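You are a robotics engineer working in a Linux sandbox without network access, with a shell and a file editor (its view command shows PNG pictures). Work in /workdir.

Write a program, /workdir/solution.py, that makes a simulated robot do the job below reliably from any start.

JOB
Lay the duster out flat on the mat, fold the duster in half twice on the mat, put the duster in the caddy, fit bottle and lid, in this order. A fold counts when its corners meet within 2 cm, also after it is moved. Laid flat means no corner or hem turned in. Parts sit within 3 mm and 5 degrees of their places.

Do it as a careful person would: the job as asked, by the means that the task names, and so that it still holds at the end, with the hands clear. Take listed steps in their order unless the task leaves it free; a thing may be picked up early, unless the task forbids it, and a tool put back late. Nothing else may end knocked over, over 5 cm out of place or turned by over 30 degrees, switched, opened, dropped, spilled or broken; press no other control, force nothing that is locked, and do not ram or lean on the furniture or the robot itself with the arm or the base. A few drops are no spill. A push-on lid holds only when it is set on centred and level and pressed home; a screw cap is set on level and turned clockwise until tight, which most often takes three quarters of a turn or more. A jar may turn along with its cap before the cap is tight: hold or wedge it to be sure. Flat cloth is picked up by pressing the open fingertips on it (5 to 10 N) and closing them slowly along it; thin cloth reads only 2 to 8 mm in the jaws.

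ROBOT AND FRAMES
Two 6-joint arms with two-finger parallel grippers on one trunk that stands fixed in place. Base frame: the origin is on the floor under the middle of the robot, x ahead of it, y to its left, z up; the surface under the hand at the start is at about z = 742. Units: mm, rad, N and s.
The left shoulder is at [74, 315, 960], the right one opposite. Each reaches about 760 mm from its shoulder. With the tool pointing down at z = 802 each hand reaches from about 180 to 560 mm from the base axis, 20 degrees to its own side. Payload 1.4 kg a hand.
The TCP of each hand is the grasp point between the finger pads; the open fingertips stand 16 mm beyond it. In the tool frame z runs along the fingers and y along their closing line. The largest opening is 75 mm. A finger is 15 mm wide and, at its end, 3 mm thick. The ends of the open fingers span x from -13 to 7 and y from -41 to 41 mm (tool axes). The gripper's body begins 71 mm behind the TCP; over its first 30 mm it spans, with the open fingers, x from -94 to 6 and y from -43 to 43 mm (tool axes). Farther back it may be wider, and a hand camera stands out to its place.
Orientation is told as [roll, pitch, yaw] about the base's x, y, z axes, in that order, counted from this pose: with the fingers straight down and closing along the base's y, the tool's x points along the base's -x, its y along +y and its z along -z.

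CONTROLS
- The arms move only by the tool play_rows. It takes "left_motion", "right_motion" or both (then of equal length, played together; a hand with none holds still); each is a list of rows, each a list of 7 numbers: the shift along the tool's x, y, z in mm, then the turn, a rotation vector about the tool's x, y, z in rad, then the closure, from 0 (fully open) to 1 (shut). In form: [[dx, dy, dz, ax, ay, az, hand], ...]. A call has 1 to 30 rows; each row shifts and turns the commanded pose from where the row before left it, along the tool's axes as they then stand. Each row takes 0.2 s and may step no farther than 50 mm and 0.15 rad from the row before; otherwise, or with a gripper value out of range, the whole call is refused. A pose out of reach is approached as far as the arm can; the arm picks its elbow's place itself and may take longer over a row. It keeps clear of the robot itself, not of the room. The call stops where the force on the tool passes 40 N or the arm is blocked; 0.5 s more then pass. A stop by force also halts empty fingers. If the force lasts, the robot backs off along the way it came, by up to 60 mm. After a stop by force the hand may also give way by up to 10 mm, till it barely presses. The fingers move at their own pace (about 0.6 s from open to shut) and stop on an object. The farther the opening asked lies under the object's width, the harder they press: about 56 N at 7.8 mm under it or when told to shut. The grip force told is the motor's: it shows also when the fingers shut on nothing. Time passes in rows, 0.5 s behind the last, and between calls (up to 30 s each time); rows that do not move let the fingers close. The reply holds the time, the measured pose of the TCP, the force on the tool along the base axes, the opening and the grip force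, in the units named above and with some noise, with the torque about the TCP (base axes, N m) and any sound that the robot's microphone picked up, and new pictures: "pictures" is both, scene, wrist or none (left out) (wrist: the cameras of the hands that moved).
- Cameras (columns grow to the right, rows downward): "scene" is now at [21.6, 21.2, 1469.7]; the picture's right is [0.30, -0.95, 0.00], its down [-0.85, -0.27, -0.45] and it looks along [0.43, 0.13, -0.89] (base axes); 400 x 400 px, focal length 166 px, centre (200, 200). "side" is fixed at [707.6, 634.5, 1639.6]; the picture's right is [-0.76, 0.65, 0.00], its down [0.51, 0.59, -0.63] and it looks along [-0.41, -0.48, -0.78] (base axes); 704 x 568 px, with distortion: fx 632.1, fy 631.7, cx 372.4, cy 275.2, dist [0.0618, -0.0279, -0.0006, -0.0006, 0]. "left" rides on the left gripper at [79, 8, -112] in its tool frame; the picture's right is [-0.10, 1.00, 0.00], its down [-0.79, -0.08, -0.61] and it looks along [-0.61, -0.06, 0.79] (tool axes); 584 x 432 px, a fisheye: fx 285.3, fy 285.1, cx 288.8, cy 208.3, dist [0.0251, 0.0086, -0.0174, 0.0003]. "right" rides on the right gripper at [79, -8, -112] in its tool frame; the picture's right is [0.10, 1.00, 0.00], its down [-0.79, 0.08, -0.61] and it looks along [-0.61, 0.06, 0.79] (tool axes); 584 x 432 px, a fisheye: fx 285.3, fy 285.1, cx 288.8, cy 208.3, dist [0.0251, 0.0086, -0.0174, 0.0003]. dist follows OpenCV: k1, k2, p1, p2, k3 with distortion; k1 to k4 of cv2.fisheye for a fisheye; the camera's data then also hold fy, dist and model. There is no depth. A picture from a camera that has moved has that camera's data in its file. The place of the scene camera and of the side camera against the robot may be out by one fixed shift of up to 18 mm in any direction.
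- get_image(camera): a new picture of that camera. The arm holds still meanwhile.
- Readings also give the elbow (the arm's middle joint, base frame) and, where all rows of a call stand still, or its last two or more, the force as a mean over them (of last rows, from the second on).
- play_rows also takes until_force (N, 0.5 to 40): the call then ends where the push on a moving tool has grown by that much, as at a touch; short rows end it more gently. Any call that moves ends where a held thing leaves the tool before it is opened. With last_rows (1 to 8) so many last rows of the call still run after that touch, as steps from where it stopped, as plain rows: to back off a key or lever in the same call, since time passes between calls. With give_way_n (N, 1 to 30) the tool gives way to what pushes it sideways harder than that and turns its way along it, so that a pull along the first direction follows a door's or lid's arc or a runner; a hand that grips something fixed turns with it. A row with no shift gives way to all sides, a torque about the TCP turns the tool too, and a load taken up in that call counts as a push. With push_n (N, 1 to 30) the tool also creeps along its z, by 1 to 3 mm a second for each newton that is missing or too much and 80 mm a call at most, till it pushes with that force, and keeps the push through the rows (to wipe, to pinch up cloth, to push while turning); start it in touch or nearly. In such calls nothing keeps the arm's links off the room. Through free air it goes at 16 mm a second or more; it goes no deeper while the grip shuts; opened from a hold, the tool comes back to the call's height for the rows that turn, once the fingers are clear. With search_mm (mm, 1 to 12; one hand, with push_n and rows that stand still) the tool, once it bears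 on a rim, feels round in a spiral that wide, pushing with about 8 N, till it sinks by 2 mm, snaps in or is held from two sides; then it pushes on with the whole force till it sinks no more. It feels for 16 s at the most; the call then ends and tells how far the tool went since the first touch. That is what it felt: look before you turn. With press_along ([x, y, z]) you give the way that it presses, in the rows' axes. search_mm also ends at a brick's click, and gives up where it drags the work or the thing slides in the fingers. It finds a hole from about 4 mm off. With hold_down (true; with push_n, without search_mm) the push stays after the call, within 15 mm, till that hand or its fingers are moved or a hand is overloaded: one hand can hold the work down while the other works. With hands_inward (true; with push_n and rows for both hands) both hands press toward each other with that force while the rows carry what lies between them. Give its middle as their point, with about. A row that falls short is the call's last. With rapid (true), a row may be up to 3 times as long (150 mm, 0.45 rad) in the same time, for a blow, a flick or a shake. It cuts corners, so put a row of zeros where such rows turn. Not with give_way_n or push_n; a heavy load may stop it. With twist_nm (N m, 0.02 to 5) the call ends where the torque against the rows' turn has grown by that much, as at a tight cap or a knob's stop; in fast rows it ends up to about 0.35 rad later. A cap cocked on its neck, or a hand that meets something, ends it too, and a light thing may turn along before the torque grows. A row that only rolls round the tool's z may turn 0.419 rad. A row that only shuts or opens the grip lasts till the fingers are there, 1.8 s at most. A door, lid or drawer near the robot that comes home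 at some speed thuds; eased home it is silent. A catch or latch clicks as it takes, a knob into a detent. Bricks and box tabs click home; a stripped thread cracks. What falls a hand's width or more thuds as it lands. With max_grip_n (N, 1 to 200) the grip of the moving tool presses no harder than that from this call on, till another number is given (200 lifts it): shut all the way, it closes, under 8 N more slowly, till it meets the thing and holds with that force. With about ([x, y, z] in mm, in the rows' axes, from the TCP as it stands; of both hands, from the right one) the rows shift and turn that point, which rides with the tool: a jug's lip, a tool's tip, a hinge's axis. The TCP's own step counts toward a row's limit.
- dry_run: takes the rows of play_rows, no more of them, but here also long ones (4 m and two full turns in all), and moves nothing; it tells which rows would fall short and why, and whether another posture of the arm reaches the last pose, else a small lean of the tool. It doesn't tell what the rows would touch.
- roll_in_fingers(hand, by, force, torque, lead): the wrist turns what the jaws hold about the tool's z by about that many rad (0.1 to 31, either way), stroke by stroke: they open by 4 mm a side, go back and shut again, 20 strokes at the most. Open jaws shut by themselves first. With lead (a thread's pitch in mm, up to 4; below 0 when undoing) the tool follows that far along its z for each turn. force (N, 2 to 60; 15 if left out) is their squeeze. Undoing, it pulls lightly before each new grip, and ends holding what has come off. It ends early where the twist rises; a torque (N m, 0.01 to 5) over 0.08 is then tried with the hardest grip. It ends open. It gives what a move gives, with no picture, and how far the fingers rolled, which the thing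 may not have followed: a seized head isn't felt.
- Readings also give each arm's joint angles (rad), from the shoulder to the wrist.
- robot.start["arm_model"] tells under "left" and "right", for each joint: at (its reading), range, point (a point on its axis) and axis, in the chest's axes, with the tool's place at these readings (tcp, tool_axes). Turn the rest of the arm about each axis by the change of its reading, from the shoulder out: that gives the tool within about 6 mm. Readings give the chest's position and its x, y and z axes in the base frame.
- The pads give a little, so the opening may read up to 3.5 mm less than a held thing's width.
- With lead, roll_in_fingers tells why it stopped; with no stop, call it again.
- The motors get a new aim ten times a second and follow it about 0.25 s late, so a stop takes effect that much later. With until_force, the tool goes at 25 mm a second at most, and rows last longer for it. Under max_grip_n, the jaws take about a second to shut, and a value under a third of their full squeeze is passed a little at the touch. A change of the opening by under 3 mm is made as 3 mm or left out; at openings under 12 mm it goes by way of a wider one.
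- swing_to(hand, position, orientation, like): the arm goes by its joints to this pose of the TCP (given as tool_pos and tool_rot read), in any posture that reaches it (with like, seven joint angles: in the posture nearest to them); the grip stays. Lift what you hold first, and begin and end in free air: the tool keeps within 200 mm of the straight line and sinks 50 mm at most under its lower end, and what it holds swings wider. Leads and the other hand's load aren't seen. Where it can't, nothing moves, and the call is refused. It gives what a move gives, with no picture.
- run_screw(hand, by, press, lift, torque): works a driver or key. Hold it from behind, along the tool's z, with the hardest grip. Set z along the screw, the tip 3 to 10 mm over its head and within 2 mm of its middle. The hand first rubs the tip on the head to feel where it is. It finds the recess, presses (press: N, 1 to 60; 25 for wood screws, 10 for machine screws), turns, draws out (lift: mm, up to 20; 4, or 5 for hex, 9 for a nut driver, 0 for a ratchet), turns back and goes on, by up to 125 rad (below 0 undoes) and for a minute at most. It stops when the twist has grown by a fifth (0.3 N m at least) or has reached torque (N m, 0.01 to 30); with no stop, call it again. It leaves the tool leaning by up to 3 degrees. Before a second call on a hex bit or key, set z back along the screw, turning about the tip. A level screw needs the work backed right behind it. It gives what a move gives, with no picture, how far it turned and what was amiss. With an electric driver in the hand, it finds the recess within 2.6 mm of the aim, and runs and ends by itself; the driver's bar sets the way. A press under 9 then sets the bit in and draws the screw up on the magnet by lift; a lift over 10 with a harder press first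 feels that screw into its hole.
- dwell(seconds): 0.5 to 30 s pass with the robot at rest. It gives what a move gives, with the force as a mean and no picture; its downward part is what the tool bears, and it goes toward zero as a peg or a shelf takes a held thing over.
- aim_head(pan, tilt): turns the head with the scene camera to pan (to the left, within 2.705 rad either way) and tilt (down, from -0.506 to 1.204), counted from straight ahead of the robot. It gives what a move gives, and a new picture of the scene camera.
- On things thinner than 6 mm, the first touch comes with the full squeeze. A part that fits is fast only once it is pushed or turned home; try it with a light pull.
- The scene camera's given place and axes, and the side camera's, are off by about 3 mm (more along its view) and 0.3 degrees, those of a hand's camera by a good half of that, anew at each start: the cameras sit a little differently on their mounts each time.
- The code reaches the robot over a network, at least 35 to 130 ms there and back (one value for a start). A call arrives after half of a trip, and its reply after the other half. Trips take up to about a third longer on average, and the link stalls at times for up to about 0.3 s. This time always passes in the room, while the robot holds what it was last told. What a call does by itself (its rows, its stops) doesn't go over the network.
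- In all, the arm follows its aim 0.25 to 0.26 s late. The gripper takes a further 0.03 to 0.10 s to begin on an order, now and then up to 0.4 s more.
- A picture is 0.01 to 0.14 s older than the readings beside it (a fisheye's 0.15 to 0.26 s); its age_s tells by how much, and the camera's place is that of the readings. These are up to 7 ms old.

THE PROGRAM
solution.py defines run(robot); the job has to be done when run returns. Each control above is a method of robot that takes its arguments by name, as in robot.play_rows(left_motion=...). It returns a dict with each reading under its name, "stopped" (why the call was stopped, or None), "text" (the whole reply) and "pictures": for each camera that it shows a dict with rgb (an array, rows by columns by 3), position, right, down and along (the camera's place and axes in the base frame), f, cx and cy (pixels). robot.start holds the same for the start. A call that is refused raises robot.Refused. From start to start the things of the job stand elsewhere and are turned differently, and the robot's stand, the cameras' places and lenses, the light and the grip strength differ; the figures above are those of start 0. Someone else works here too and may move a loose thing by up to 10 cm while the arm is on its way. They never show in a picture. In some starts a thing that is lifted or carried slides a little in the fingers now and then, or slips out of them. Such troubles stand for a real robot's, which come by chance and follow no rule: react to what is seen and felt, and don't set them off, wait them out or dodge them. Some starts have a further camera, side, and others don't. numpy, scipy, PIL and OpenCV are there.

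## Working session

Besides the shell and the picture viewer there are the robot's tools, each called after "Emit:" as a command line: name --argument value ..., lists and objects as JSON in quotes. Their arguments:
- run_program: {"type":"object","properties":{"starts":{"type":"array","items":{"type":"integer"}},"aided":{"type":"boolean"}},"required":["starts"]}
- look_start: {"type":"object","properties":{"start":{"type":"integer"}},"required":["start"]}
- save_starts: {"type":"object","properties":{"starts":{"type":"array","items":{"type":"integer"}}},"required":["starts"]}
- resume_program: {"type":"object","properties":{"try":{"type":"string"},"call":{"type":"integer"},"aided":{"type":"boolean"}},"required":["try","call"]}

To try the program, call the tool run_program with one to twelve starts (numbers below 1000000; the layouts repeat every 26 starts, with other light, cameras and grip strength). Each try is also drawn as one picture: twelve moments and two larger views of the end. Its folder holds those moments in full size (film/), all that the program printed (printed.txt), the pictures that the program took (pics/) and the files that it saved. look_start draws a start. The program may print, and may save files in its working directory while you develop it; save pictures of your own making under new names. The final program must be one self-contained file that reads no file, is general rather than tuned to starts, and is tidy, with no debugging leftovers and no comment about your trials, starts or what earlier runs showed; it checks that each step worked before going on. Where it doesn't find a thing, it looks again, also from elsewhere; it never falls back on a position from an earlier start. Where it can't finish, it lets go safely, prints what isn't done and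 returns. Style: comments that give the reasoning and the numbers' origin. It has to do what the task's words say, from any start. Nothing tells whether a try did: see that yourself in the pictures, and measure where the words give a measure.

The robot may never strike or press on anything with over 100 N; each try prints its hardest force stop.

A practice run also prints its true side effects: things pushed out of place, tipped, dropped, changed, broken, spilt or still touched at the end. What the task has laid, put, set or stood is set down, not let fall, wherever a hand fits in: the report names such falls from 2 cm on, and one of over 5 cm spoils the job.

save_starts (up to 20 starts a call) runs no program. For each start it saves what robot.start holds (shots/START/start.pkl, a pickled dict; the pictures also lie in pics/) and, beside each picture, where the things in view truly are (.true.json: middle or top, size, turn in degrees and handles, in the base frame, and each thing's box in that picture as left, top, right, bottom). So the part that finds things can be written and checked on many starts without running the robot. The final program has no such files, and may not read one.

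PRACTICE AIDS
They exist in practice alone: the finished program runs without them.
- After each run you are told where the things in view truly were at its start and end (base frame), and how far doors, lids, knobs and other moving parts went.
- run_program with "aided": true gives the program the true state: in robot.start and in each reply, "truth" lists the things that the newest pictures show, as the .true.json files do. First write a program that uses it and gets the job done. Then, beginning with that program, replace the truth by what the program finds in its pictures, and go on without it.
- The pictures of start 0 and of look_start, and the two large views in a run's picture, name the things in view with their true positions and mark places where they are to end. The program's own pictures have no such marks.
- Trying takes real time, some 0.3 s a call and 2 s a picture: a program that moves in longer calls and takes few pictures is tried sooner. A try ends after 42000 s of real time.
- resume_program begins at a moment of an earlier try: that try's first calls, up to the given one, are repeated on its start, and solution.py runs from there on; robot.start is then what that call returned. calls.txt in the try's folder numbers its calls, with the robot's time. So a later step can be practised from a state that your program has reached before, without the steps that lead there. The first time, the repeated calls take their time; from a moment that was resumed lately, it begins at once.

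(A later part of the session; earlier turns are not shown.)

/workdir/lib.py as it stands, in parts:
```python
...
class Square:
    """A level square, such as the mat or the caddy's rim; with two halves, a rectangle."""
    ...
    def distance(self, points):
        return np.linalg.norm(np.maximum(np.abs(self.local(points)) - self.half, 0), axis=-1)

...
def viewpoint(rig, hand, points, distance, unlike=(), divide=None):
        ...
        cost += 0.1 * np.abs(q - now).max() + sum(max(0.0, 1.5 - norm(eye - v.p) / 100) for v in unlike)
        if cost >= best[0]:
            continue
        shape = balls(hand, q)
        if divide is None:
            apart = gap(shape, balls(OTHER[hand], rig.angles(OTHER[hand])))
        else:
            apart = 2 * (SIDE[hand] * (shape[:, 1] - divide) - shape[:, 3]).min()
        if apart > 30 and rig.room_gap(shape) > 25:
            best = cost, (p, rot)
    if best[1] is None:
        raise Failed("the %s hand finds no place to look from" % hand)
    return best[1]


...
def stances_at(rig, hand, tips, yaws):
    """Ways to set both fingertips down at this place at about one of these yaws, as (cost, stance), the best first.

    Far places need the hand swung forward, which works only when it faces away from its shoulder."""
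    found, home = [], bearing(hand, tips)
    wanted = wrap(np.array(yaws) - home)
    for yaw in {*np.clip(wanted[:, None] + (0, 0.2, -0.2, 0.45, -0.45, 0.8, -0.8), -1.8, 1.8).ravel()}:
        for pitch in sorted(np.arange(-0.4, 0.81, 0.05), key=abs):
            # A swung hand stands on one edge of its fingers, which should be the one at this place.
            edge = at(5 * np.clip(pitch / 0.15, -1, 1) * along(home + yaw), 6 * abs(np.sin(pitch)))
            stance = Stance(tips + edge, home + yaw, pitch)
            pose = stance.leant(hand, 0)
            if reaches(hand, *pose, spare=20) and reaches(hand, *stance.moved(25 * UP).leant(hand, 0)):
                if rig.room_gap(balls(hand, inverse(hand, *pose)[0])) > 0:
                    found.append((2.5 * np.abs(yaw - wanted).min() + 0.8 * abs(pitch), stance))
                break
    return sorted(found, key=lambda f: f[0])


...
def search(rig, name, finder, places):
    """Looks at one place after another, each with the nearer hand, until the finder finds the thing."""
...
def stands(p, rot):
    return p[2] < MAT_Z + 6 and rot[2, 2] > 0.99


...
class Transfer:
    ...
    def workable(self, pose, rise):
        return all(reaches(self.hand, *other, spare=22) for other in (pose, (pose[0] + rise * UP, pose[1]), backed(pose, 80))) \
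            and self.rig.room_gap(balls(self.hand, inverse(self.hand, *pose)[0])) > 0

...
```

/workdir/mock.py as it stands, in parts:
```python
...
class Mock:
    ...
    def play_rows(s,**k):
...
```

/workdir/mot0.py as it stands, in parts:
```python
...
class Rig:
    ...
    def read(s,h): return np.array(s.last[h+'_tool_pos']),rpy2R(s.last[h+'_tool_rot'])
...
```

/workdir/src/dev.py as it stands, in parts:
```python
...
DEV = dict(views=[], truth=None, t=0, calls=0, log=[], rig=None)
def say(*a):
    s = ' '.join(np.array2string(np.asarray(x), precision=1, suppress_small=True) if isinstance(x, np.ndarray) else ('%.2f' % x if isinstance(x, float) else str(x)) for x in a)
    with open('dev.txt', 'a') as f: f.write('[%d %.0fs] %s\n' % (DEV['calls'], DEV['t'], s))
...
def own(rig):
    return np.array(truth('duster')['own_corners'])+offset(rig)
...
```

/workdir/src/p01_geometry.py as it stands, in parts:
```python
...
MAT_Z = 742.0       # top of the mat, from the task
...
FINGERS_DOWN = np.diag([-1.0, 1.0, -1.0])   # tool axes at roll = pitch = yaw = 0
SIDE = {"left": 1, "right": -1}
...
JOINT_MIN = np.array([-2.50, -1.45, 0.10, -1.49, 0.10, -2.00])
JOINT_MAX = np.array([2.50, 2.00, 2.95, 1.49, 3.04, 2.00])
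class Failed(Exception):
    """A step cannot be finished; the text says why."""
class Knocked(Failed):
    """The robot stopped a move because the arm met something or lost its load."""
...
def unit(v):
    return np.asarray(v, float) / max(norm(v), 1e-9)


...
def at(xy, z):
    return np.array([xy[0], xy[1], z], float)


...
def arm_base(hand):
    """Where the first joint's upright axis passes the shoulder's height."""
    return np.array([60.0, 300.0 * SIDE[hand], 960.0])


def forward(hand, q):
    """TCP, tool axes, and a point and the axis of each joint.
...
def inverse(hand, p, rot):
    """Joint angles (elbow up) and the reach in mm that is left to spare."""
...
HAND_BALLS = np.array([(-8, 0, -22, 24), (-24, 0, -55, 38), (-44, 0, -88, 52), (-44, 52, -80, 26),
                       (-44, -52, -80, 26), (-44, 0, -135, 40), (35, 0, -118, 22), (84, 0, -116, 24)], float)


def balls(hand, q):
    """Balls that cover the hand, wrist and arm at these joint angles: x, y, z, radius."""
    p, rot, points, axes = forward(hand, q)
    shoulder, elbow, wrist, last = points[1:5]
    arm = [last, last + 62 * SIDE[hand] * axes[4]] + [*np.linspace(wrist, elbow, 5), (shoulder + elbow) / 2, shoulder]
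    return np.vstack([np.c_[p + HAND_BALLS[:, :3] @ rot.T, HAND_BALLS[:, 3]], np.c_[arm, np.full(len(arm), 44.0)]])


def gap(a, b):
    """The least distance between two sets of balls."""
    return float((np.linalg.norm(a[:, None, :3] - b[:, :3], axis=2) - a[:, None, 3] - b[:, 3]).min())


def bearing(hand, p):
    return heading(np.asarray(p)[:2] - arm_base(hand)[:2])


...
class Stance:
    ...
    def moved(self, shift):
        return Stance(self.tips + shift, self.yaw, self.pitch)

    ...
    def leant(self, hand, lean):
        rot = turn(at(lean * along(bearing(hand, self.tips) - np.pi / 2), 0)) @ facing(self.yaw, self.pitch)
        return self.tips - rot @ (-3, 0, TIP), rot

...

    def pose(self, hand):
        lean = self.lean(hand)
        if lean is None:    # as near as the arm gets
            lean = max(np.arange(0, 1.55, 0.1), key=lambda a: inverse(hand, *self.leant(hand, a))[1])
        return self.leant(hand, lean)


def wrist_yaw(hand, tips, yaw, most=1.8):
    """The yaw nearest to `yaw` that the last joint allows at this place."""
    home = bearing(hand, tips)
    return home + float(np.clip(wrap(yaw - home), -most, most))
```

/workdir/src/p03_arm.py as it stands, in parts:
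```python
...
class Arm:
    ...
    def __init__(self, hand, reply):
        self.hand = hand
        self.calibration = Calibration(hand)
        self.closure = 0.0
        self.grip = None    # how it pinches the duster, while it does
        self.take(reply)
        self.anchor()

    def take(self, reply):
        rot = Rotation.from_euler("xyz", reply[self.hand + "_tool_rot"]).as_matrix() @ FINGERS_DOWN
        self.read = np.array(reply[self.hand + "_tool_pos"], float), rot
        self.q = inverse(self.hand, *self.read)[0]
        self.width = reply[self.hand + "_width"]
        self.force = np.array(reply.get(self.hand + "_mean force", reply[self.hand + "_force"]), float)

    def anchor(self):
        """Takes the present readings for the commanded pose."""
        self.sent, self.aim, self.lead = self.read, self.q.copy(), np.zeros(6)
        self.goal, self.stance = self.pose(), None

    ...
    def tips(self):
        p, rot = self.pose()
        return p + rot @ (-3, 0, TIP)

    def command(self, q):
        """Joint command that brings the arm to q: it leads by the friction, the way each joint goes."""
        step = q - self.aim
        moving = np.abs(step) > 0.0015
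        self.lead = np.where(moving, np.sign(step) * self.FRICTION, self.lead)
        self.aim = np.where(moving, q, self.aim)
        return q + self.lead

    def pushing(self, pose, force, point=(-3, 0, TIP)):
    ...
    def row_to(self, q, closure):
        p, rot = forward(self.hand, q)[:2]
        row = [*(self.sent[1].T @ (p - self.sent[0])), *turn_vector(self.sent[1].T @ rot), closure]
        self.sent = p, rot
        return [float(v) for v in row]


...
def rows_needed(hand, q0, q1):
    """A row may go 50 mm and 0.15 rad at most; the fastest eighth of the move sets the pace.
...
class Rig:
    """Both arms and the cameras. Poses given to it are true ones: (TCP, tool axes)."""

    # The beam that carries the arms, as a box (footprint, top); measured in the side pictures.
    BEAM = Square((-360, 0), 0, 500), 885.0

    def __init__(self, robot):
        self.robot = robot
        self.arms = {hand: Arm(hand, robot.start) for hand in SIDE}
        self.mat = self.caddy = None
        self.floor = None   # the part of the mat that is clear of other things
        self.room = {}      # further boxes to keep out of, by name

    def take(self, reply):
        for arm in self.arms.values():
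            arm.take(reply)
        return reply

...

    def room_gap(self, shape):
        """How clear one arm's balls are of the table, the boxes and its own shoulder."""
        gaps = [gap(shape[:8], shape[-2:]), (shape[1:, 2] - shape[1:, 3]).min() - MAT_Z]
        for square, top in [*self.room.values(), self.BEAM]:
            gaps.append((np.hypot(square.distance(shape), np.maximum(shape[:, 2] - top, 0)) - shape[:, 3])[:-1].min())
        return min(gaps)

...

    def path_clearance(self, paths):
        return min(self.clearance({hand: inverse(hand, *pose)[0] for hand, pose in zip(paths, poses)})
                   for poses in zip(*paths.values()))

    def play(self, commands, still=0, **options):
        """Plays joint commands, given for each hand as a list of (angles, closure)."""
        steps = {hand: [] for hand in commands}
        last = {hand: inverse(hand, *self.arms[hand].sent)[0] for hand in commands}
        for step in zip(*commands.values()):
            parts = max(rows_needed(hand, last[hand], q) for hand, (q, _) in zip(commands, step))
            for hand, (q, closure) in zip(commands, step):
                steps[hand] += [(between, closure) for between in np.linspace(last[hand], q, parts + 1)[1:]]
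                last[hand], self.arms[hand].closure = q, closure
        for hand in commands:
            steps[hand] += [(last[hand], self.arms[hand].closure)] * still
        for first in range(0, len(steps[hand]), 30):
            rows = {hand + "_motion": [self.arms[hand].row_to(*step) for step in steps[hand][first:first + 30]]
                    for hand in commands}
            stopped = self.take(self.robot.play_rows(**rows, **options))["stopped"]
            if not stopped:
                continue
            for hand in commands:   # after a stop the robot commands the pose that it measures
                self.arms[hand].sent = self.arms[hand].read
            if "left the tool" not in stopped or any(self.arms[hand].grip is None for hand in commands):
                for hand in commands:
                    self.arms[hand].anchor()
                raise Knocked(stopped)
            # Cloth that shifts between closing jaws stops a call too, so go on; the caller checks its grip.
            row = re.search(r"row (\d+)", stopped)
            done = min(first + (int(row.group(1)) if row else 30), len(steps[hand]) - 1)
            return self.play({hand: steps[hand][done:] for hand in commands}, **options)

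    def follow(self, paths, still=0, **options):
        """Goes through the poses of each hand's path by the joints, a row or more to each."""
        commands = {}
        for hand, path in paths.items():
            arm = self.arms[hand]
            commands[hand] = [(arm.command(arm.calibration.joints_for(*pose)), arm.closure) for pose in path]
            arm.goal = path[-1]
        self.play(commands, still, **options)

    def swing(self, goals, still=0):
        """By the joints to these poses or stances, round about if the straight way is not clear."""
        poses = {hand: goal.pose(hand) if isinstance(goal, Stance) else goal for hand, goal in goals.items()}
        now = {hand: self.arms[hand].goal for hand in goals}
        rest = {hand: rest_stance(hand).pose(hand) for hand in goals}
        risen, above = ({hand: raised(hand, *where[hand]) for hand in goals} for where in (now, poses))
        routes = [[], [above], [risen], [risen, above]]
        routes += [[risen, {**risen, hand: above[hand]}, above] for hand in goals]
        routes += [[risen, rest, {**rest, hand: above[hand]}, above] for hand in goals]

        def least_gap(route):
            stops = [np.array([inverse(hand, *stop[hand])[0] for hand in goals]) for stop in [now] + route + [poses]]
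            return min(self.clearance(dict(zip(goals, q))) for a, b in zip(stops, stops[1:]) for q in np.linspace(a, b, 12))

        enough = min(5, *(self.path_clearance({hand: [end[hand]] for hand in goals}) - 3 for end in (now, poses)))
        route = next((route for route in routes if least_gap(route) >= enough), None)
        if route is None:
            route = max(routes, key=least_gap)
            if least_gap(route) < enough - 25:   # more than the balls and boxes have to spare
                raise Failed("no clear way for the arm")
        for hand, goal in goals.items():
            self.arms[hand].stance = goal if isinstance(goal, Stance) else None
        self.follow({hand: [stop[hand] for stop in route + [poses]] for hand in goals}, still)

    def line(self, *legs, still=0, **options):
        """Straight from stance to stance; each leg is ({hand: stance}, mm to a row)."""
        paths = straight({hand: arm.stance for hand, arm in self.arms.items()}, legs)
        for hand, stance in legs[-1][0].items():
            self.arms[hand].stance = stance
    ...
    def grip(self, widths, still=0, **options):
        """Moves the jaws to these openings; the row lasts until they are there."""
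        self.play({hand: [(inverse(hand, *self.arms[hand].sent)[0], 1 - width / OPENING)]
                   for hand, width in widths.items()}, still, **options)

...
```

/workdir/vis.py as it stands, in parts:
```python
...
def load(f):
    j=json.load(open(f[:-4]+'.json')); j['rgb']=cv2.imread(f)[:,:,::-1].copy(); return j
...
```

```bash
cd /workdir; python3 - <<'EOF'
import pickle
s=pickle.load(open('shots/0/start.pkl','rb'))
for j in s['arm_model']['left']['joints'] if 'joints' in s['arm_model']['left'] else [s['arm_model']['left']]: print(j)
EOF
python3 - <<'EOF'
import re
p='/workdir/src/p01_geometry.py'; t=open(p).read()
t=t.replace('''def bearing(hand, p):''','''def body_gap(hand, q):
    """How clear an arm keeps of its own shoulder and of the beam that carries it.

    The robot cuts a move short of these; the sizes are fitted to where dry_run says so."""
    p, rot = forward(hand, q)[:2]
    shape = np.vstack([np.c_[p + FINGER_BALLS[:, :3] @ rot.T, FINGER_BALLS[:, 3]], balls(hand, q)])
    beam = np.hypot(np.maximum(shape[:, 0] - 175, 0), np.maximum(shape[:, 2] - 870, 0)) - shape[:, 3]
    return min(beam[:-1].min(), gap(shape[:12], shape[-2:]) - 22)


def bearing(hand, p):''')
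t=t.replace('''(84, 0, -116, 24)], float)
''','''(84, 0, -116, 24)], float)
FINGER_BALLS = np.array([(-3, 30, 0, 22), (-3, -30, 0, 22), (-25, 44, -45, 26), (-25, -44, -45, 26)], float)   # open
''')
old=t[t.index('    def pose(self, hand):\n        lean = self.lean(hand)'):t.index('def wrist_yaw')]
new='''    def pose(self, hand):
        """The tool's pose; for a place that is too far, or too near the robot, at the nearest one that will do."""
        stance, lean = self, self.lean(hand)
        for _ in range(20):
            if lean is None:
                shift = 15 * unit(at(arm_base(hand) + (250, 0, 0) - stance.tips, 0))
            else:
                pose = stance.leant(hand, lean)
                lacking = -body_gap(hand, inverse(hand, *pose)[0]) if stance.tips[0] < 380 else 0
                if lacking <= 0:
                    return pose
                shift = (lacking + 1, 0, 0)
            stance = stance.moved(shift)
            lean = stance.lean(hand)
        raise Failed("the %s hand cannot get there" % hand)


'''
t=t.replace(old,new)
open(p,'w').write(t)

p='/workdir/src/p03_arm.py'; t=open(p).read()
t=t.replace('''    # The beam that carries the arms, as a box (footprint, top); measured in the side pictures.
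    BEAM = Square((-360, 0), 0, 500), 885.0

''','')
t=t.replace("self.room = {}      # further boxes to keep out of, by name","self.room = {}      # boxes to keep out of, by name, as (footprint, top)")
old=t[t.index('    def room_gap(self, shape):'):t.index('    def path_clearance')]
new='''    def room_gap(self, hand, q):
        """How clear one arm is of the table, the boxes and the robot's body."""
        shape = balls(hand, q)
        gaps = [body_gap(hand, q), (shape[1:, 2] - shape[1:, 3]).min() - MAT_Z]
        for square, top in self.room.values():
            gaps.append((np.hypot(square.distance(shape), np.maximum(shape[:, 2] - top, 0)) - shape[:, 3]).min())
        return min(gaps)

    def clearance(self, angles):
        """The least gap in mm with these hands at these joint angles, and the other as it stands."""
        shapes = [balls(hand, angles[hand] if hand in angles else self.angles(hand)) for hand in SIDE]
        return min(gap(*shapes) - 12, *(self.room_gap(hand, q) for hand, q in angles.items()))

'''
t=t.replace(old,new)
old=t[t.index('    def play(self, commands'):t.index('    def follow(self')]
new='''    def play(self, commands, still=0, **options):
        """Plays joint commands, given for each hand as a list of (angles, closure)."""
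        steps = {hand: [] for hand in commands}
        last = {hand: inverse(hand, *self.arms[hand].sent)[0] for hand in commands}
        for step in zip(*commands.values()):
            parts = 1 if options.get("rapid") else max(rows_needed(hand, last[hand], q) for hand, (q, _) in zip(commands, step))
            for hand, (q, closure) in zip(commands, step):
                steps[hand] += [(between, closure) for between in np.linspace(last[hand], q, parts + 1)[1:]]
                last[hand], self.arms[hand].closure = q, closure
        for hand in commands:
            steps[hand] += [(last[hand], self.arms[hand].closure)] * still
        for first in range(0, len(steps[hand]), 30):
            rows = {hand + "_motion": [self.arms[hand].row_to(*step) for step in steps[hand][first:first + 30]]
                    for hand in commands}
            reply = self.take(self.robot.play_rows(**rows, **options))
            # A row that falls short ends the call as well, but is told under a name of its own.
            stopped = reply["stopped"] or next((name for name in reply if "out of reach" in name), None)
            if not stopped:
                continue
            say('SHORT', [reply[n] for n in reply if 'out of reach' in n]) #DEV
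            for hand, arm in self.arms.items():     # after a stop the robot commands the pose that it measures
                arm.sent, arm.in_step = arm.read if hand in commands else arm.sent, False
            if "left the tool" not in stopped or any(self.arms[hand].grip is None for hand in commands):
                for hand in commands:
                    self.arms[hand].anchor()
                raise Knocked(stopped)
            # Cloth that shifts between closing jaws stops a call too, so go on; the caller checks its grip.
            row = re.search(r"row (\\d+)", stopped)
            done = min(first + (int(row.group(1)) if row else 30), len(steps[hand]) - 1)
            return self.play({hand: steps[hand][done:] for hand in commands}, **options)

    def fall_into_step(self, hand):
        """Rows only shift the commanded pose. After a call was cut short, this tells the robot the pose itself."""
        arm = self.arms[hand]
        angles = Rotation.from_matrix(arm.sent[1] @ FINGERS_DOWN).as_euler("xyz")
        try:
            before = arm.read[0] #DEV
            self.take(self.robot.swing_to(hand=hand, position=arm.sent[0].tolist(), orientation=angles.tolist(), like=arm.joints))
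            say('INSTEP', hand, arm.read[0] - before) #DEV
            arm.in_step = True
        except self.robot.Refused as refusal:
            print("swing_to:", refusal)

'''
t=t.replace(old,new)
t=t.replace('''        self.follow({hand: [stop[hand] for stop in route + [poses]] for hand in goals}, still)
''','''        self.follow({hand: [stop[hand] for stop in route + [poses]] for hand in goals}, still)
        for hand in goals:
            if not self.arms[hand].in_step:
                self.fall_into_step(hand)
                self.follow({hand: [poses[hand]]}, still)
''')
t=t.replace('''        self.grip = None    # how it pinches the duster, while it does
''','''        self.grip = None    # how it pinches the duster, while it does
        self.in_step = True     # whether the commanded pose is known exactly
''')
t=t.replace('''        self.width = reply[self.hand + "_width"]
''','''        self.width, self.joints = reply[self.hand + "_width"], list(reply[self.hand + "_joint angles"])
        self.squeeze = reply[self.hand + "_finger_force"]
''')
t=t.replace('''        self.aim = np.where(moving, q, self.aim)
        return q + self.lead
''','''        self.aim = np.where(moving, q, self.aim)
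        return np.clip(q + self.lead, JOINT_MIN - 0.04, JOINT_MAX + 0.04)
''')
open(p,'w').write(t)
import glob
for p in glob.glob('/workdir/src/p*.py'):
    t=open(p).read()
    t=t.replace("rig.room_gap(balls(hand, inverse(hand, *pose)[0]))","rig.room_gap(hand, inverse(hand, *pose)[0])").replace("self.rig.room_gap(balls(self.hand, inverse(self.hand, *pose)[0]))","self.rig.room_gap(self.hand, inverse(self.hand, *pose)[0])").replace("rig.room_gap(shape) > 25","rig.room_gap(hand, q) > 20")
    open(p,'w').write(t)
EOF
grep -n "room_gap\|BEAM" src/*.py
```

```text
{'at': [-0.82048, 0.07016, 0.0, 1.78512, 1.28613, 1.57743, -0.8128], 'range': [[-2.58309, 3.01942], [-1.53589, 2.05949], [0.0, 0.0], [0.03491, 3.05433], [-1.53589, 1.53589], [0.03491, 3.10669], [-2.05949, 2.05949]], 'point': [[60.0, 300.0, -40.9], [73.7, 314.6, 0.0], [73.7, 314.6, 0.0], [86.3, 328.2, 263.3], [258.1, 512.5, 252.2], [285.0, 541.4, 178.2], [257.9, 512.7, 142.9]], 'axis': [[0.0, 0.0, -1.0], [-0.7315, 0.6819, 0.0], [0.0, 0.0, 0.0], [-0.7315, 0.6819, 0.0], [-0.7315, 0.6819, 0.0], [0.6819, 0.7315, 0.0002], [0.0047, -0.0046, 1.0]], 'slides': [False, False, False, False, False, False, False], 'tcp': [213.3, 512.9, 12.1], 'tool_axes': [[-1.0, -0.0076, 0.0047], [-0.0076, 1.0, 0.0046], [-0.0047, 0.0046, -1.0]]}
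src/p03_arm.py:214:    def room_gap(self, hand, q):
src/p03_arm.py:225:        return min(gap(*shapes) - 12, *(self.room_gap(hand, q) for hand, q in angles.items()))
src/p04_looking.py:61:        if apart > 30 and rig.room_gap(hand, q) > 20:
src/p07_pinching.py:45:                if rig.room_gap(hand, inverse(hand, *pose)[0]) > 0:
src/p10_parts_work.py:236:            and self.rig.room_gap(self.hand, inverse(self.hand, *pose)[0]) > 0
```

```bash
cd /workdir; ls; wc -l src/*.py; cat build.sh
```

```text
build.sh
caldata.pkl
cz.py
e1.py
e2.py
e3.py
e4.py
e5.py
e6.py
e7.py
hv.py
kin.py
ld.py
lib.py
mock.py
mont.py
mot0.py
old
pics
runs
rv.py
shots
show_truth.py
solution.py
src
start0
t1.py
t10.py
t11.py
t12.py
t13.py
t14.py
t15.py
t16.py
t17.py
t18.py
t19.py
t2.py
t20.py
t21.py
t22.py
t23.py
t24.py
t25.py
t26.py
t27.py
t28.py
t3.py
t4.py
t5.py
t6.py
t7.py
t8.py
t9.py
v
vis.py
vw.py
vw2.py
    93 src/dev.py
   228 src/p01_geometry.py
   182 src/p02_camera.py
   384 src/p03_arm.py
   125 src/p04_looking.py
   204 src/p05_parts_sight.py
   160 src/p06_cloth_sight.py
   186 src/p07_pinching.py
   243 src/p08_opening.py
   114 src/p09_folding.py
   408 src/p10_parts_work.py
    10 src/p11_main.py
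  2337 total
#!/bin/bash
cd /workdir
cat src/p[0-9]*.py | grep -v '#DEV$' > lib.py
if [ "$1" = dev ]; then cat src/p[0-9]*.py src/dev.py $2 > solution.py; else cp lib.py solution.py; fi
python3 -c "import ast;ast.parse(open('solution.py').read());ast.parse(open('lib.py').read())"
```

```bash
cd /workdir; cat src/p01_geometry.py src/p02_camera.py
```

```text
import re

import cv2
import numpy as np
from scipy import ndimage
from scipy.optimize import least_squares
from scipy.spatial.transform import Rotation

# ----------------------------------------------------------------------------
# Geometry and kinematics (mm, rad)
# ----------------------------------------------------------------------------

MAT_Z = 742.0       # top of the mat, from the task
TABLE_Z = 740.0     # the mat is 2 mm thick
MAT_HALF = 210.0    # the mat is 420 mm square
TIP = 16.0          # the fingertips stand this far beyond the TCP
OPENING = 75.0
UP = np.array([0.0, 0.0, 1.0])
FINGERS_DOWN = np.diag([-1.0, 1.0, -1.0])   # tool axes at roll = pitch = yaw = 0
SIDE = {"left": 1, "right": -1}
OTHER = {"left": "right", "right": "left"}

# Joint ranges of robot.start["arm_model"] (its third joint is locked and left
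# out), less a margin for the friction lead that is added to every command.
JOINT_MIN = np.array([-2.50, -1.45, 0.10, -1.49, 0.10, -2.00])
JOINT_MAX = np.array([2.50, 2.00, 2.95, 1.49, 3.04, 2.00])


class Failed(Exception):
    """A step cannot be finished; the text says why."""


class Knocked(Failed):
    """The robot stopped a move because the arm met something or lost its load."""


def turn(vector):
    return cv2.Rodrigues(np.array(vector, float))[0]


def turn_vector(matrix):
    return Rotation.from_matrix(matrix).as_rotvec()


def norm(v):
    return float(np.linalg.norm(v))


def unit(v):
    return np.asarray(v, float) / max(norm(v), 1e-9)


def heading(v):
    return float(np.arctan2(v[1], v[0]))


def along(angle):
    return np.array([np.cos(angle), np.sin(angle)])


def left_of(v):
    return np.array([-v[1], v[0]])


def wrap(angle, period=2 * np.pi):
    return (angle + period / 2) % period - period / 2


def at(xy, z):
    return np.array([xy[0], xy[1], z], float)


def ramp(value, bad, good):
    """0 at `bad` and beyond, 1 at `good` and beyond."""
    return np.clip((value - bad) / (good - bad), 0, 1)


def cross2(a, b):
    return a[..., 0] * b[..., 1] - a[..., 1] * b[..., 0]


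def arm_base(hand):
    """Where the first joint's upright axis passes the shoulder's height."""
    return np.array([60.0, 300.0 * SIDE[hand], 960.0])


def forward(hand, q):
    """TCP, tool axes, and a point and the axis of each joint.

    The link lengths are the distances between the axes in arm_model."""
    s = SIDE[hand]
    links = [((0, 0, 0), (0, 0, -s), q[0]),
             ((20, 0, 0), (0, 1, 0), q[1]),
             ((0, 0, 264), (0, 1, 0), q[2] - np.pi / 2),
             ((245, 0, 60), (0, 1, 0), q[3]),
             ((74, 0, 0), (0, 0, s), q[4] - np.pi / 2),
             ((0, 0, 0), (-s, 0, 0), q[5])]
    p, rot, points, axes = arm_base(hand), np.eye(3), [], []
    for offset, axis, angle in links:
        p = p + rot @ offset
        points.append(p)
        axes.append(rot @ axis)
        rot = rot @ turn(np.multiply(axis, angle))
    tool = rot @ np.array([[0, 0, 1], [0, 1, 0], [-1, 0, 0]])
    return p + rot @ (166.3, 0, -44), tool, np.array(points), np.array(axes)


def inverse(hand, p, rot):
    """Joint angles (elbow up) and the reach in mm that is left to spare."""
    s = SIDE[hand]
    wrist = p - 44 * rot[:, 0] - 166.3 * rot[:, 2] - arm_base(hand)
    azimuth = heading(wrist)
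    out = at(along(azimuth), 0)
    across = np.array([-out[1], out[0], 0.0])
    z = rot[:, 2]
    pitch = np.arctan2(-z[2], z @ out)
    r = np.hypot(*wrist[:2]) - 20 - 74 * np.cos(pitch)
    h = wrist[2] + 74 * np.sin(pitch)
    upper, fore, span = 264.0, np.hypot(245, 60), np.hypot(r, h)
    bend = np.arccos(np.clip((span**2 - upper**2 - fore**2) / (2 * upper * fore), -1, 1))
    shoulder = np.arctan2(r, h) - np.arctan2(fore * np.sin(bend), upper + fore * np.cos(bend))
    elbow = bend + np.arctan2(60, 245)
    x0 = -np.sin(pitch) * out - np.cos(pitch) * UP
    y0 = np.array([z[1] * x0[2] - z[2] * x0[1], z[2] * x0[0] - z[0] * x0[2], z[0] * x0[1] - z[1] * x0[0]])
    roll = np.arctan2(rot[:, 0] @ y0, rot[:, 0] @ x0)
    q = [-s * azimuth, shoulder, elbow, pitch - shoulder - elbow + np.pi / 2,
         np.pi / 2 + s * np.arcsin(np.clip(z @ across, -1, 1)), -s * roll]
    return np.array(q), upper + fore - span


def reaches(hand, p, rot, spare=14.0, margin=0.07):
    """The margins cover the few mm and degrees by which the true arm differs."""
    q, left = inverse(hand, p, rot)
    return left >= spare and np.all(q >= JOINT_MIN + margin) and np.all(q <= JOINT_MAX - margin)


# Balls that cover a hand, as x, y, z in the tool's axes and radius: from the task's
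# figures for the fingers, body and camera, and the pictures for the rest.
HAND_BALLS = np.array([(-8, 0, -22, 24), (-24, 0, -55, 38), (-44, 0, -88, 52), (-44, 52, -80, 26),
                       (-44, -52, -80, 26), (-44, 0, -135, 40), (35, 0, -118, 22), (84, 0, -116, 24)], float)
FINGER_BALLS = np.array([(-3, 30, 0, 22), (-3, -30, 0, 22), (-25, 44, -45, 26), (-25, -44, -45, 26)], float)   # open


def balls(hand, q):
    """Balls that cover the hand, wrist and arm at these joint angles: x, y, z, radius."""
    p, rot, points, axes = forward(hand, q)
    shoulder, elbow, wrist, last = points[1:5]
    arm = [last, last + 62 * SIDE[hand] * axes[4]] + [*np.linspace(wrist, elbow, 5), (shoulder + elbow) / 2, shoulder]
    return np.vstack([np.c_[p + HAND_BALLS[:, :3] @ rot.T, HAND_BALLS[:, 3]], np.c_[arm, np.full(len(arm), 44.0)]])


def gap(a, b):
    """The least distance between two sets of balls."""
    return float((np.linalg.norm(a[:, None, :3] - b[:, :3], axis=2) - a[:, None, 3] - b[:, 3]).min())


def body_gap(hand, q):
    """How clear an arm keeps of its own shoulder and of the beam that carries it.

    The robot cuts a move short of these; the sizes are fitted to where dry_run says so."""
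    p, rot = forward(hand, q)[:2]
    shape = np.vstack([np.c_[p + FINGER_BALLS[:, :3] @ rot.T, FINGER_BALLS[:, 3]], balls(hand, q)])
    beam = np.hypot(np.maximum(shape[:, 0] - 175, 0), np.maximum(shape[:, 2] - 870, 0)) - shape[:, 3]
    return min(beam[:-1].min(), gap(shape[:12], shape[-2:]) - 22)


def bearing(hand, p):
    return heading(np.asarray(p)[:2] - arm_base(hand)[:2])


def facing(yaw, pitch=0.0):
    """Fingers down, closing across the heading `yaw`, then swung forward by `pitch`.

    The hand's camera is at the back and looks along that heading."""
    return turn(yaw * UP) @ turn([0, -pitch, 0]) @ FINGERS_DOWN


class Stance:
    """Where the middle of the fingertips is (x = -3, z = 16 in the tool) and how the hand faces."""

    def __init__(self, tips, yaw, pitch=0.0):
        self.tips, self.yaw, self.pitch = np.array(tips, float), float(yaw), float(pitch)

    def moved(self, shift):
        return Stance(self.tips + shift, self.yaw, self.pitch)

    def raised_to(self, z):
        return Stance(at(self.tips, z), self.yaw, self.pitch)

    def pointing(self):
        return facing(self.yaw, self.pitch)[:, 2]

    def leant(self, hand, lean):
        rot = turn(at(lean * along(bearing(hand, self.tips) - np.pi / 2), 0)) @ facing(self.yaw, self.pitch)
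        return self.tips - rot @ (-3, 0, TIP), rot

    def lean(self, hand):
        """How far the hand must swing away from its shoulder to get there; None if it cannot."""
        for high in np.arange(0, 1.75, 0.1):
            if reaches(hand, *self.leant(hand, high)):
                low = max(high - 0.1, 0)
                for _ in range(5 if high else 0):
                    middle = (low + high) / 2
                    low, high = (low, middle) if reaches(hand, *self.leant(hand, middle)) else (middle, high)
                return high
        return None

    def pose(self, hand):
        """The tool's pose; for a place that is too far, or too near the robot, at the nearest one that will do."""
        stance, lean = self, self.lean(hand)
        for _ in range(20):
            if lean is None:
                shift = 15 * unit(at(arm_base(hand) + (250, 0, 0) - stance.tips, 0))
            else:
                pose = stance.leant(hand, lean)
                lacking = -body_gap(hand, inverse(hand, *pose)[0]) if stance.tips[0] < 380 else 0
                if lacking <= 0:
                    return pose
                shift = (lacking + 1, 0, 0)
            stance = stance.moved(shift)
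            lean = stance.lean(hand)
        raise Failed("the %s hand cannot get there" % hand)


def wrist_yaw(hand, tips, yaw, most=1.8):
    """The yaw nearest to `yaw` that the last joint allows at this place."""
    home = bearing(hand, tips)
    return home + float(np.clip(wrap(yaw - home), -most, most))


# ----------------------------------------------------------------------------
# Cameras and colours
# ----------------------------------------------------------------------------

class View:
    """One picture with its lens and its place."""

    def __init__(self, picture):
        self.rgb = np.asarray(picture["rgb"])
        self.p = np.array(picture["position"], float)
        axes = np.array([picture["right"], picture["down"], picture["along"]], float)
        self.rot = Rotation.from_matrix(axes.T).as_matrix()
        self.focal = np.array([picture["f"], picture.get("fy", picture["f"])], float)
        self.centre = np.array([picture["cx"], picture["cy"]], float) - 0.5   # pixel middles are whole numbers here
        self.fisheye = np.array(picture["dist"][:4]) if picture.get("model") == "fisheye" else None
        self.smooth = cv2.GaussianBlur(self.rgb.astype(np.float32), (0, 0), 0.7)
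        # Shares of red, green and blue don't depend on the light; the 20 calms the noise in the dark.
        self.share = self.smooth / (self.smooth.sum(2, keepdims=True) + 20)

    def _stretch(self, theta):
        return 1 + sum(k * theta ** (2 * i + 2) for i, k in enumerate(self.fisheye))

    def rays(self, uv):
        """Unit rays of pixels, in the camera's axes."""
        m = (np.reshape(uv, (-1, 2)) - self.centre) / self.focal
        radius = np.maximum(np.hypot(*m.T), 1e-9)
        theta = np.arctan(radius)
        if self.fisheye is not None:
            for _ in range(8):
                theta = radius / self._stretch(theta)
        return np.c_[m * (np.sin(theta) / radius)[:, None], np.cos(theta)]

    def project(self, points):
        c = (np.reshape(points, (-1, 3)) - self.p) @ self.rot
        radius = np.maximum(np.hypot(c[:, 0], c[:, 1]), 1e-9)
        theta = np.minimum(np.arctan2(radius, c[:, 2]), 1.4)
        out = np.tan(theta) if self.fisheye is None else theta * self._stretch(theta)
        return c[:, :2] * (out / radius)[:, None] * self.focal + self.centre

    def on_plane(self, uv, z):
        d = self.rays(uv) @ self.rot.T
        return self.p + d * ((z - self.p[2]) / np.minimum(d[:, 2], -0.02))[:, None]

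    def inside(self, uv, border=3):
        """In the frame and, for a fisheye, in its image circle (radius about 305 px)."""
        rows, cols = self.rgb.shape[:2]
        ok = np.all((uv >= border) & (uv <= np.array([cols, rows]) - 1 - border), axis=-1)
        return ok & (np.linalg.norm(uv - self.centre, axis=-1) < 300 - border)

    # The mat has about 0.3 more blue than red in its shares, the bluish-grey table under 0.08.
    def blue(self):
        r, g, b = np.moveaxis(self.share, 2, 0)
        return (b - r > 0.16) & (b - g > 0.07)

    def yellowness(self):
        """About 0.3 on the duster, 0 on anything grey, below 0 on the mat and the lid."""
        r, g, b = np.moveaxis(self.share, 2, 0)
        return np.minimum(r, g) - b - np.maximum(r - g - 0.1, 0)

    def yellow(self):
        return self.yellowness() > 0.11

    def cyan(self):
        """0 to 1. Of its excess of blue over red, the mat has about 0.44 in green too, the bottle 0.16 more."""
        r, g, b = np.moveaxis(self.share, 2, 0)
        hue, blue = (g - r) / np.maximum(b - r, 0.01), self.blue()
        mat = np.median(hue[blue]) if blue.sum() > 5000 else 0.44
        return ramp(hue - mat, 0.03, 0.13) * ramp(b - r, 0.09, 0.2) * (hue < 0.85)

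    def ridges(self):
        """Thin bright lines stand out here, by about 0.17 for the caddy's rim."""
        shade = np.log(self.rgb.sum(2, dtype=np.float32) + 30)
        return cv2.GaussianBlur(shade, (0, 0), 0.8) - cv2.GaussianBlur(shade, (0, 0), 2.5)

    def red(self):
        r, g, b = np.moveaxis(self.share, 2, 0)
        return (r - g > 0.10) & (g - b < 0.06)

    def grey(self):
        return np.ptp(self.share, axis=2) < 0.12


def hand_camera(hand):
    """Place and axes of a hand's camera in its tool frame, as the task gives them."""
    s = SIDE[hand]
    axes = np.array([[-0.10 * s, 1.0, 0.0], [-0.79, -0.08 * s, -0.61], [-0.61, -0.06 * s, 0.79]])
    return np.array([79.0, 8.0 * s, -112.0]), Rotation.from_matrix(axes.T).as_matrix()


def behind_gripper(uv, width):
    """Which pixels of a hand's picture its own gripper may hide (outline read off the pictures)."""
    across, v = np.abs(uv[..., 0] - 290), uv[..., 1]
    inner = width * 0.98   # the fingertips part by about 2 px for each mm of opening
    finger = (v > 155) & (across > 0.85 * inner - 8) & (across < inner + 14 + (v - 155) * (0.6 + width / 220))
    return finger | ((v > 285) & (across < 215))


def sample(image, uv):
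    return ndimage.map_coordinates(image, [uv[..., 1], uv[..., 0]], order=1, mode="nearest")


def blobs(mask, least):
    """The connected parts of a mask with at least so many pixels, largest first."""
    count, labels, stats, _ = cv2.connectedComponentsWithStats(mask.astype(np.uint8))
    order = sorted(range(1, count), key=lambda i: -stats[i, cv2.CC_STAT_AREA])
    return [labels == i for i in order if stats[i, cv2.CC_STAT_AREA] >= least]


def outline(mask, step=2):
    """Points on the outer border of a mask, with their outward normals."""
    contours, _ = cv2.findContours(mask.astype(np.uint8), cv2.RETR_EXTERNAL, cv2.CHAIN_APPROX_NONE)
    uv = np.vstack([c[::step, 0] for c in contours] + [np.zeros((0, 2))]).astype(float)
    soft = cv2.GaussianBlur(mask.astype(np.float32), (0, 0), 2.5)
    normal = -np.c_[sample(cv2.Sobel(soft, -1, 1, 0), uv), sample(cv2.Sobel(soft, -1, 0, 1), uv)]
    return uv, normal / (np.linalg.norm(normal, axis=1, keepdims=True) + 1e-9)


def sharpen_edge(image, uv, normal):
    """Moves border points along their normals to where `image` rises most."""
    steps = np.arange(-3.5, 4.6, 0.5)
    profile = sample(image, uv[:, None] + steps[:, None] * normal[:, None])
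    rise = np.maximum(np.diff(profile, axis=1), 0) ** 2
    return uv + normal * ((rise @ (steps[1:] - 0.25)) / (rise.sum(1) + 1e-9))[:, None]


class Square:
    """A level square, such as the mat or the caddy's rim; with two halves, a rectangle."""

    def __init__(self, centre, yaw, half):
        self.centre, self.yaw, self.half = np.array(centre[:2], float), float(yaw), np.array(half, float)
        self.axes = np.array([along(yaw), along(yaw + np.pi / 2)])

    def local(self, points):
        return (np.asarray(points)[..., :2] - self.centre) @ self.axes.T

    def place(self, local):
        return self.centre + np.asarray(local, float) @ self.axes

    def outside(self, points):
        """How far points lie outside the nearest side (below 0 inside)."""
        return (np.abs(self.local(points)) - self.half).max(-1)

    def distance(self, points):
        return np.linalg.norm(np.maximum(np.abs(self.local(points)) - self.half, 0), axis=-1)

    def nearest(self, point, margin):
        """The place nearest to the point that lies this far inside."""
        play = np.maximum(self.half - margin, 0)
        return self.place(np.clip(self.local(point), -play, play))

    def side_of(self, points):
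        """0 to 3 for the side that each point lies at."""
        q = self.local(points)
        return np.where(np.abs(q[:, 0]) > np.abs(q[:, 1]), 2 * (q[:, 0] < 0), 1 + 2 * (q[:, 1] < 0))

    def corners(self):
        return self.place(self.half * np.array([[-1, -1], [1, -1], [1, 1], [-1, 1]]))


def mat_border(view):
    """Pixels where the blue mat meets the bare table, to a fraction of a pixel."""
    blue = cv2.morphologyEx(view.blue().astype(np.uint8), cv2.MORPH_OPEN, np.ones((3, 3)))
    parts = blobs(blue, 0.003 * blue.size)
    if not parts:
        return np.zeros((0, 2))
    uv, normal = outline(np.any(parts, axis=0), 2 if view.fisheye is not None else 1)
    beyond, within, red = uv + 4 * normal, uv - 4 * normal, view.smooth[..., 0]
    ok = view.inside(beyond) & (sample(view.grey().astype(np.float32), beyond) > 0.9)
    ok &= sample(red, beyond) > 1.35 * sample(red, within) + 5   # the table is lighter, the gripper darker
    return sharpen_edge(0.6 * red + 0.4 * view.smooth[..., 1], uv[ok], normal[ok])


def border_misfit(square, z, rays, p, rot):
    """About how many radians each ray misses the square's nearest side by, and its point."""
    d = rays @ rot.T
    dive = np.minimum(d[:, 2], -0.05)
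    length = (z - p[2]) / dive
    points = p + d * length[:, None]
    crossing = np.sum(d[:, :2] * square.axes[square.side_of(points) % 2], axis=1)
    return square.outside(points) / length * -dive / np.hypot(dive, crossing), points
```

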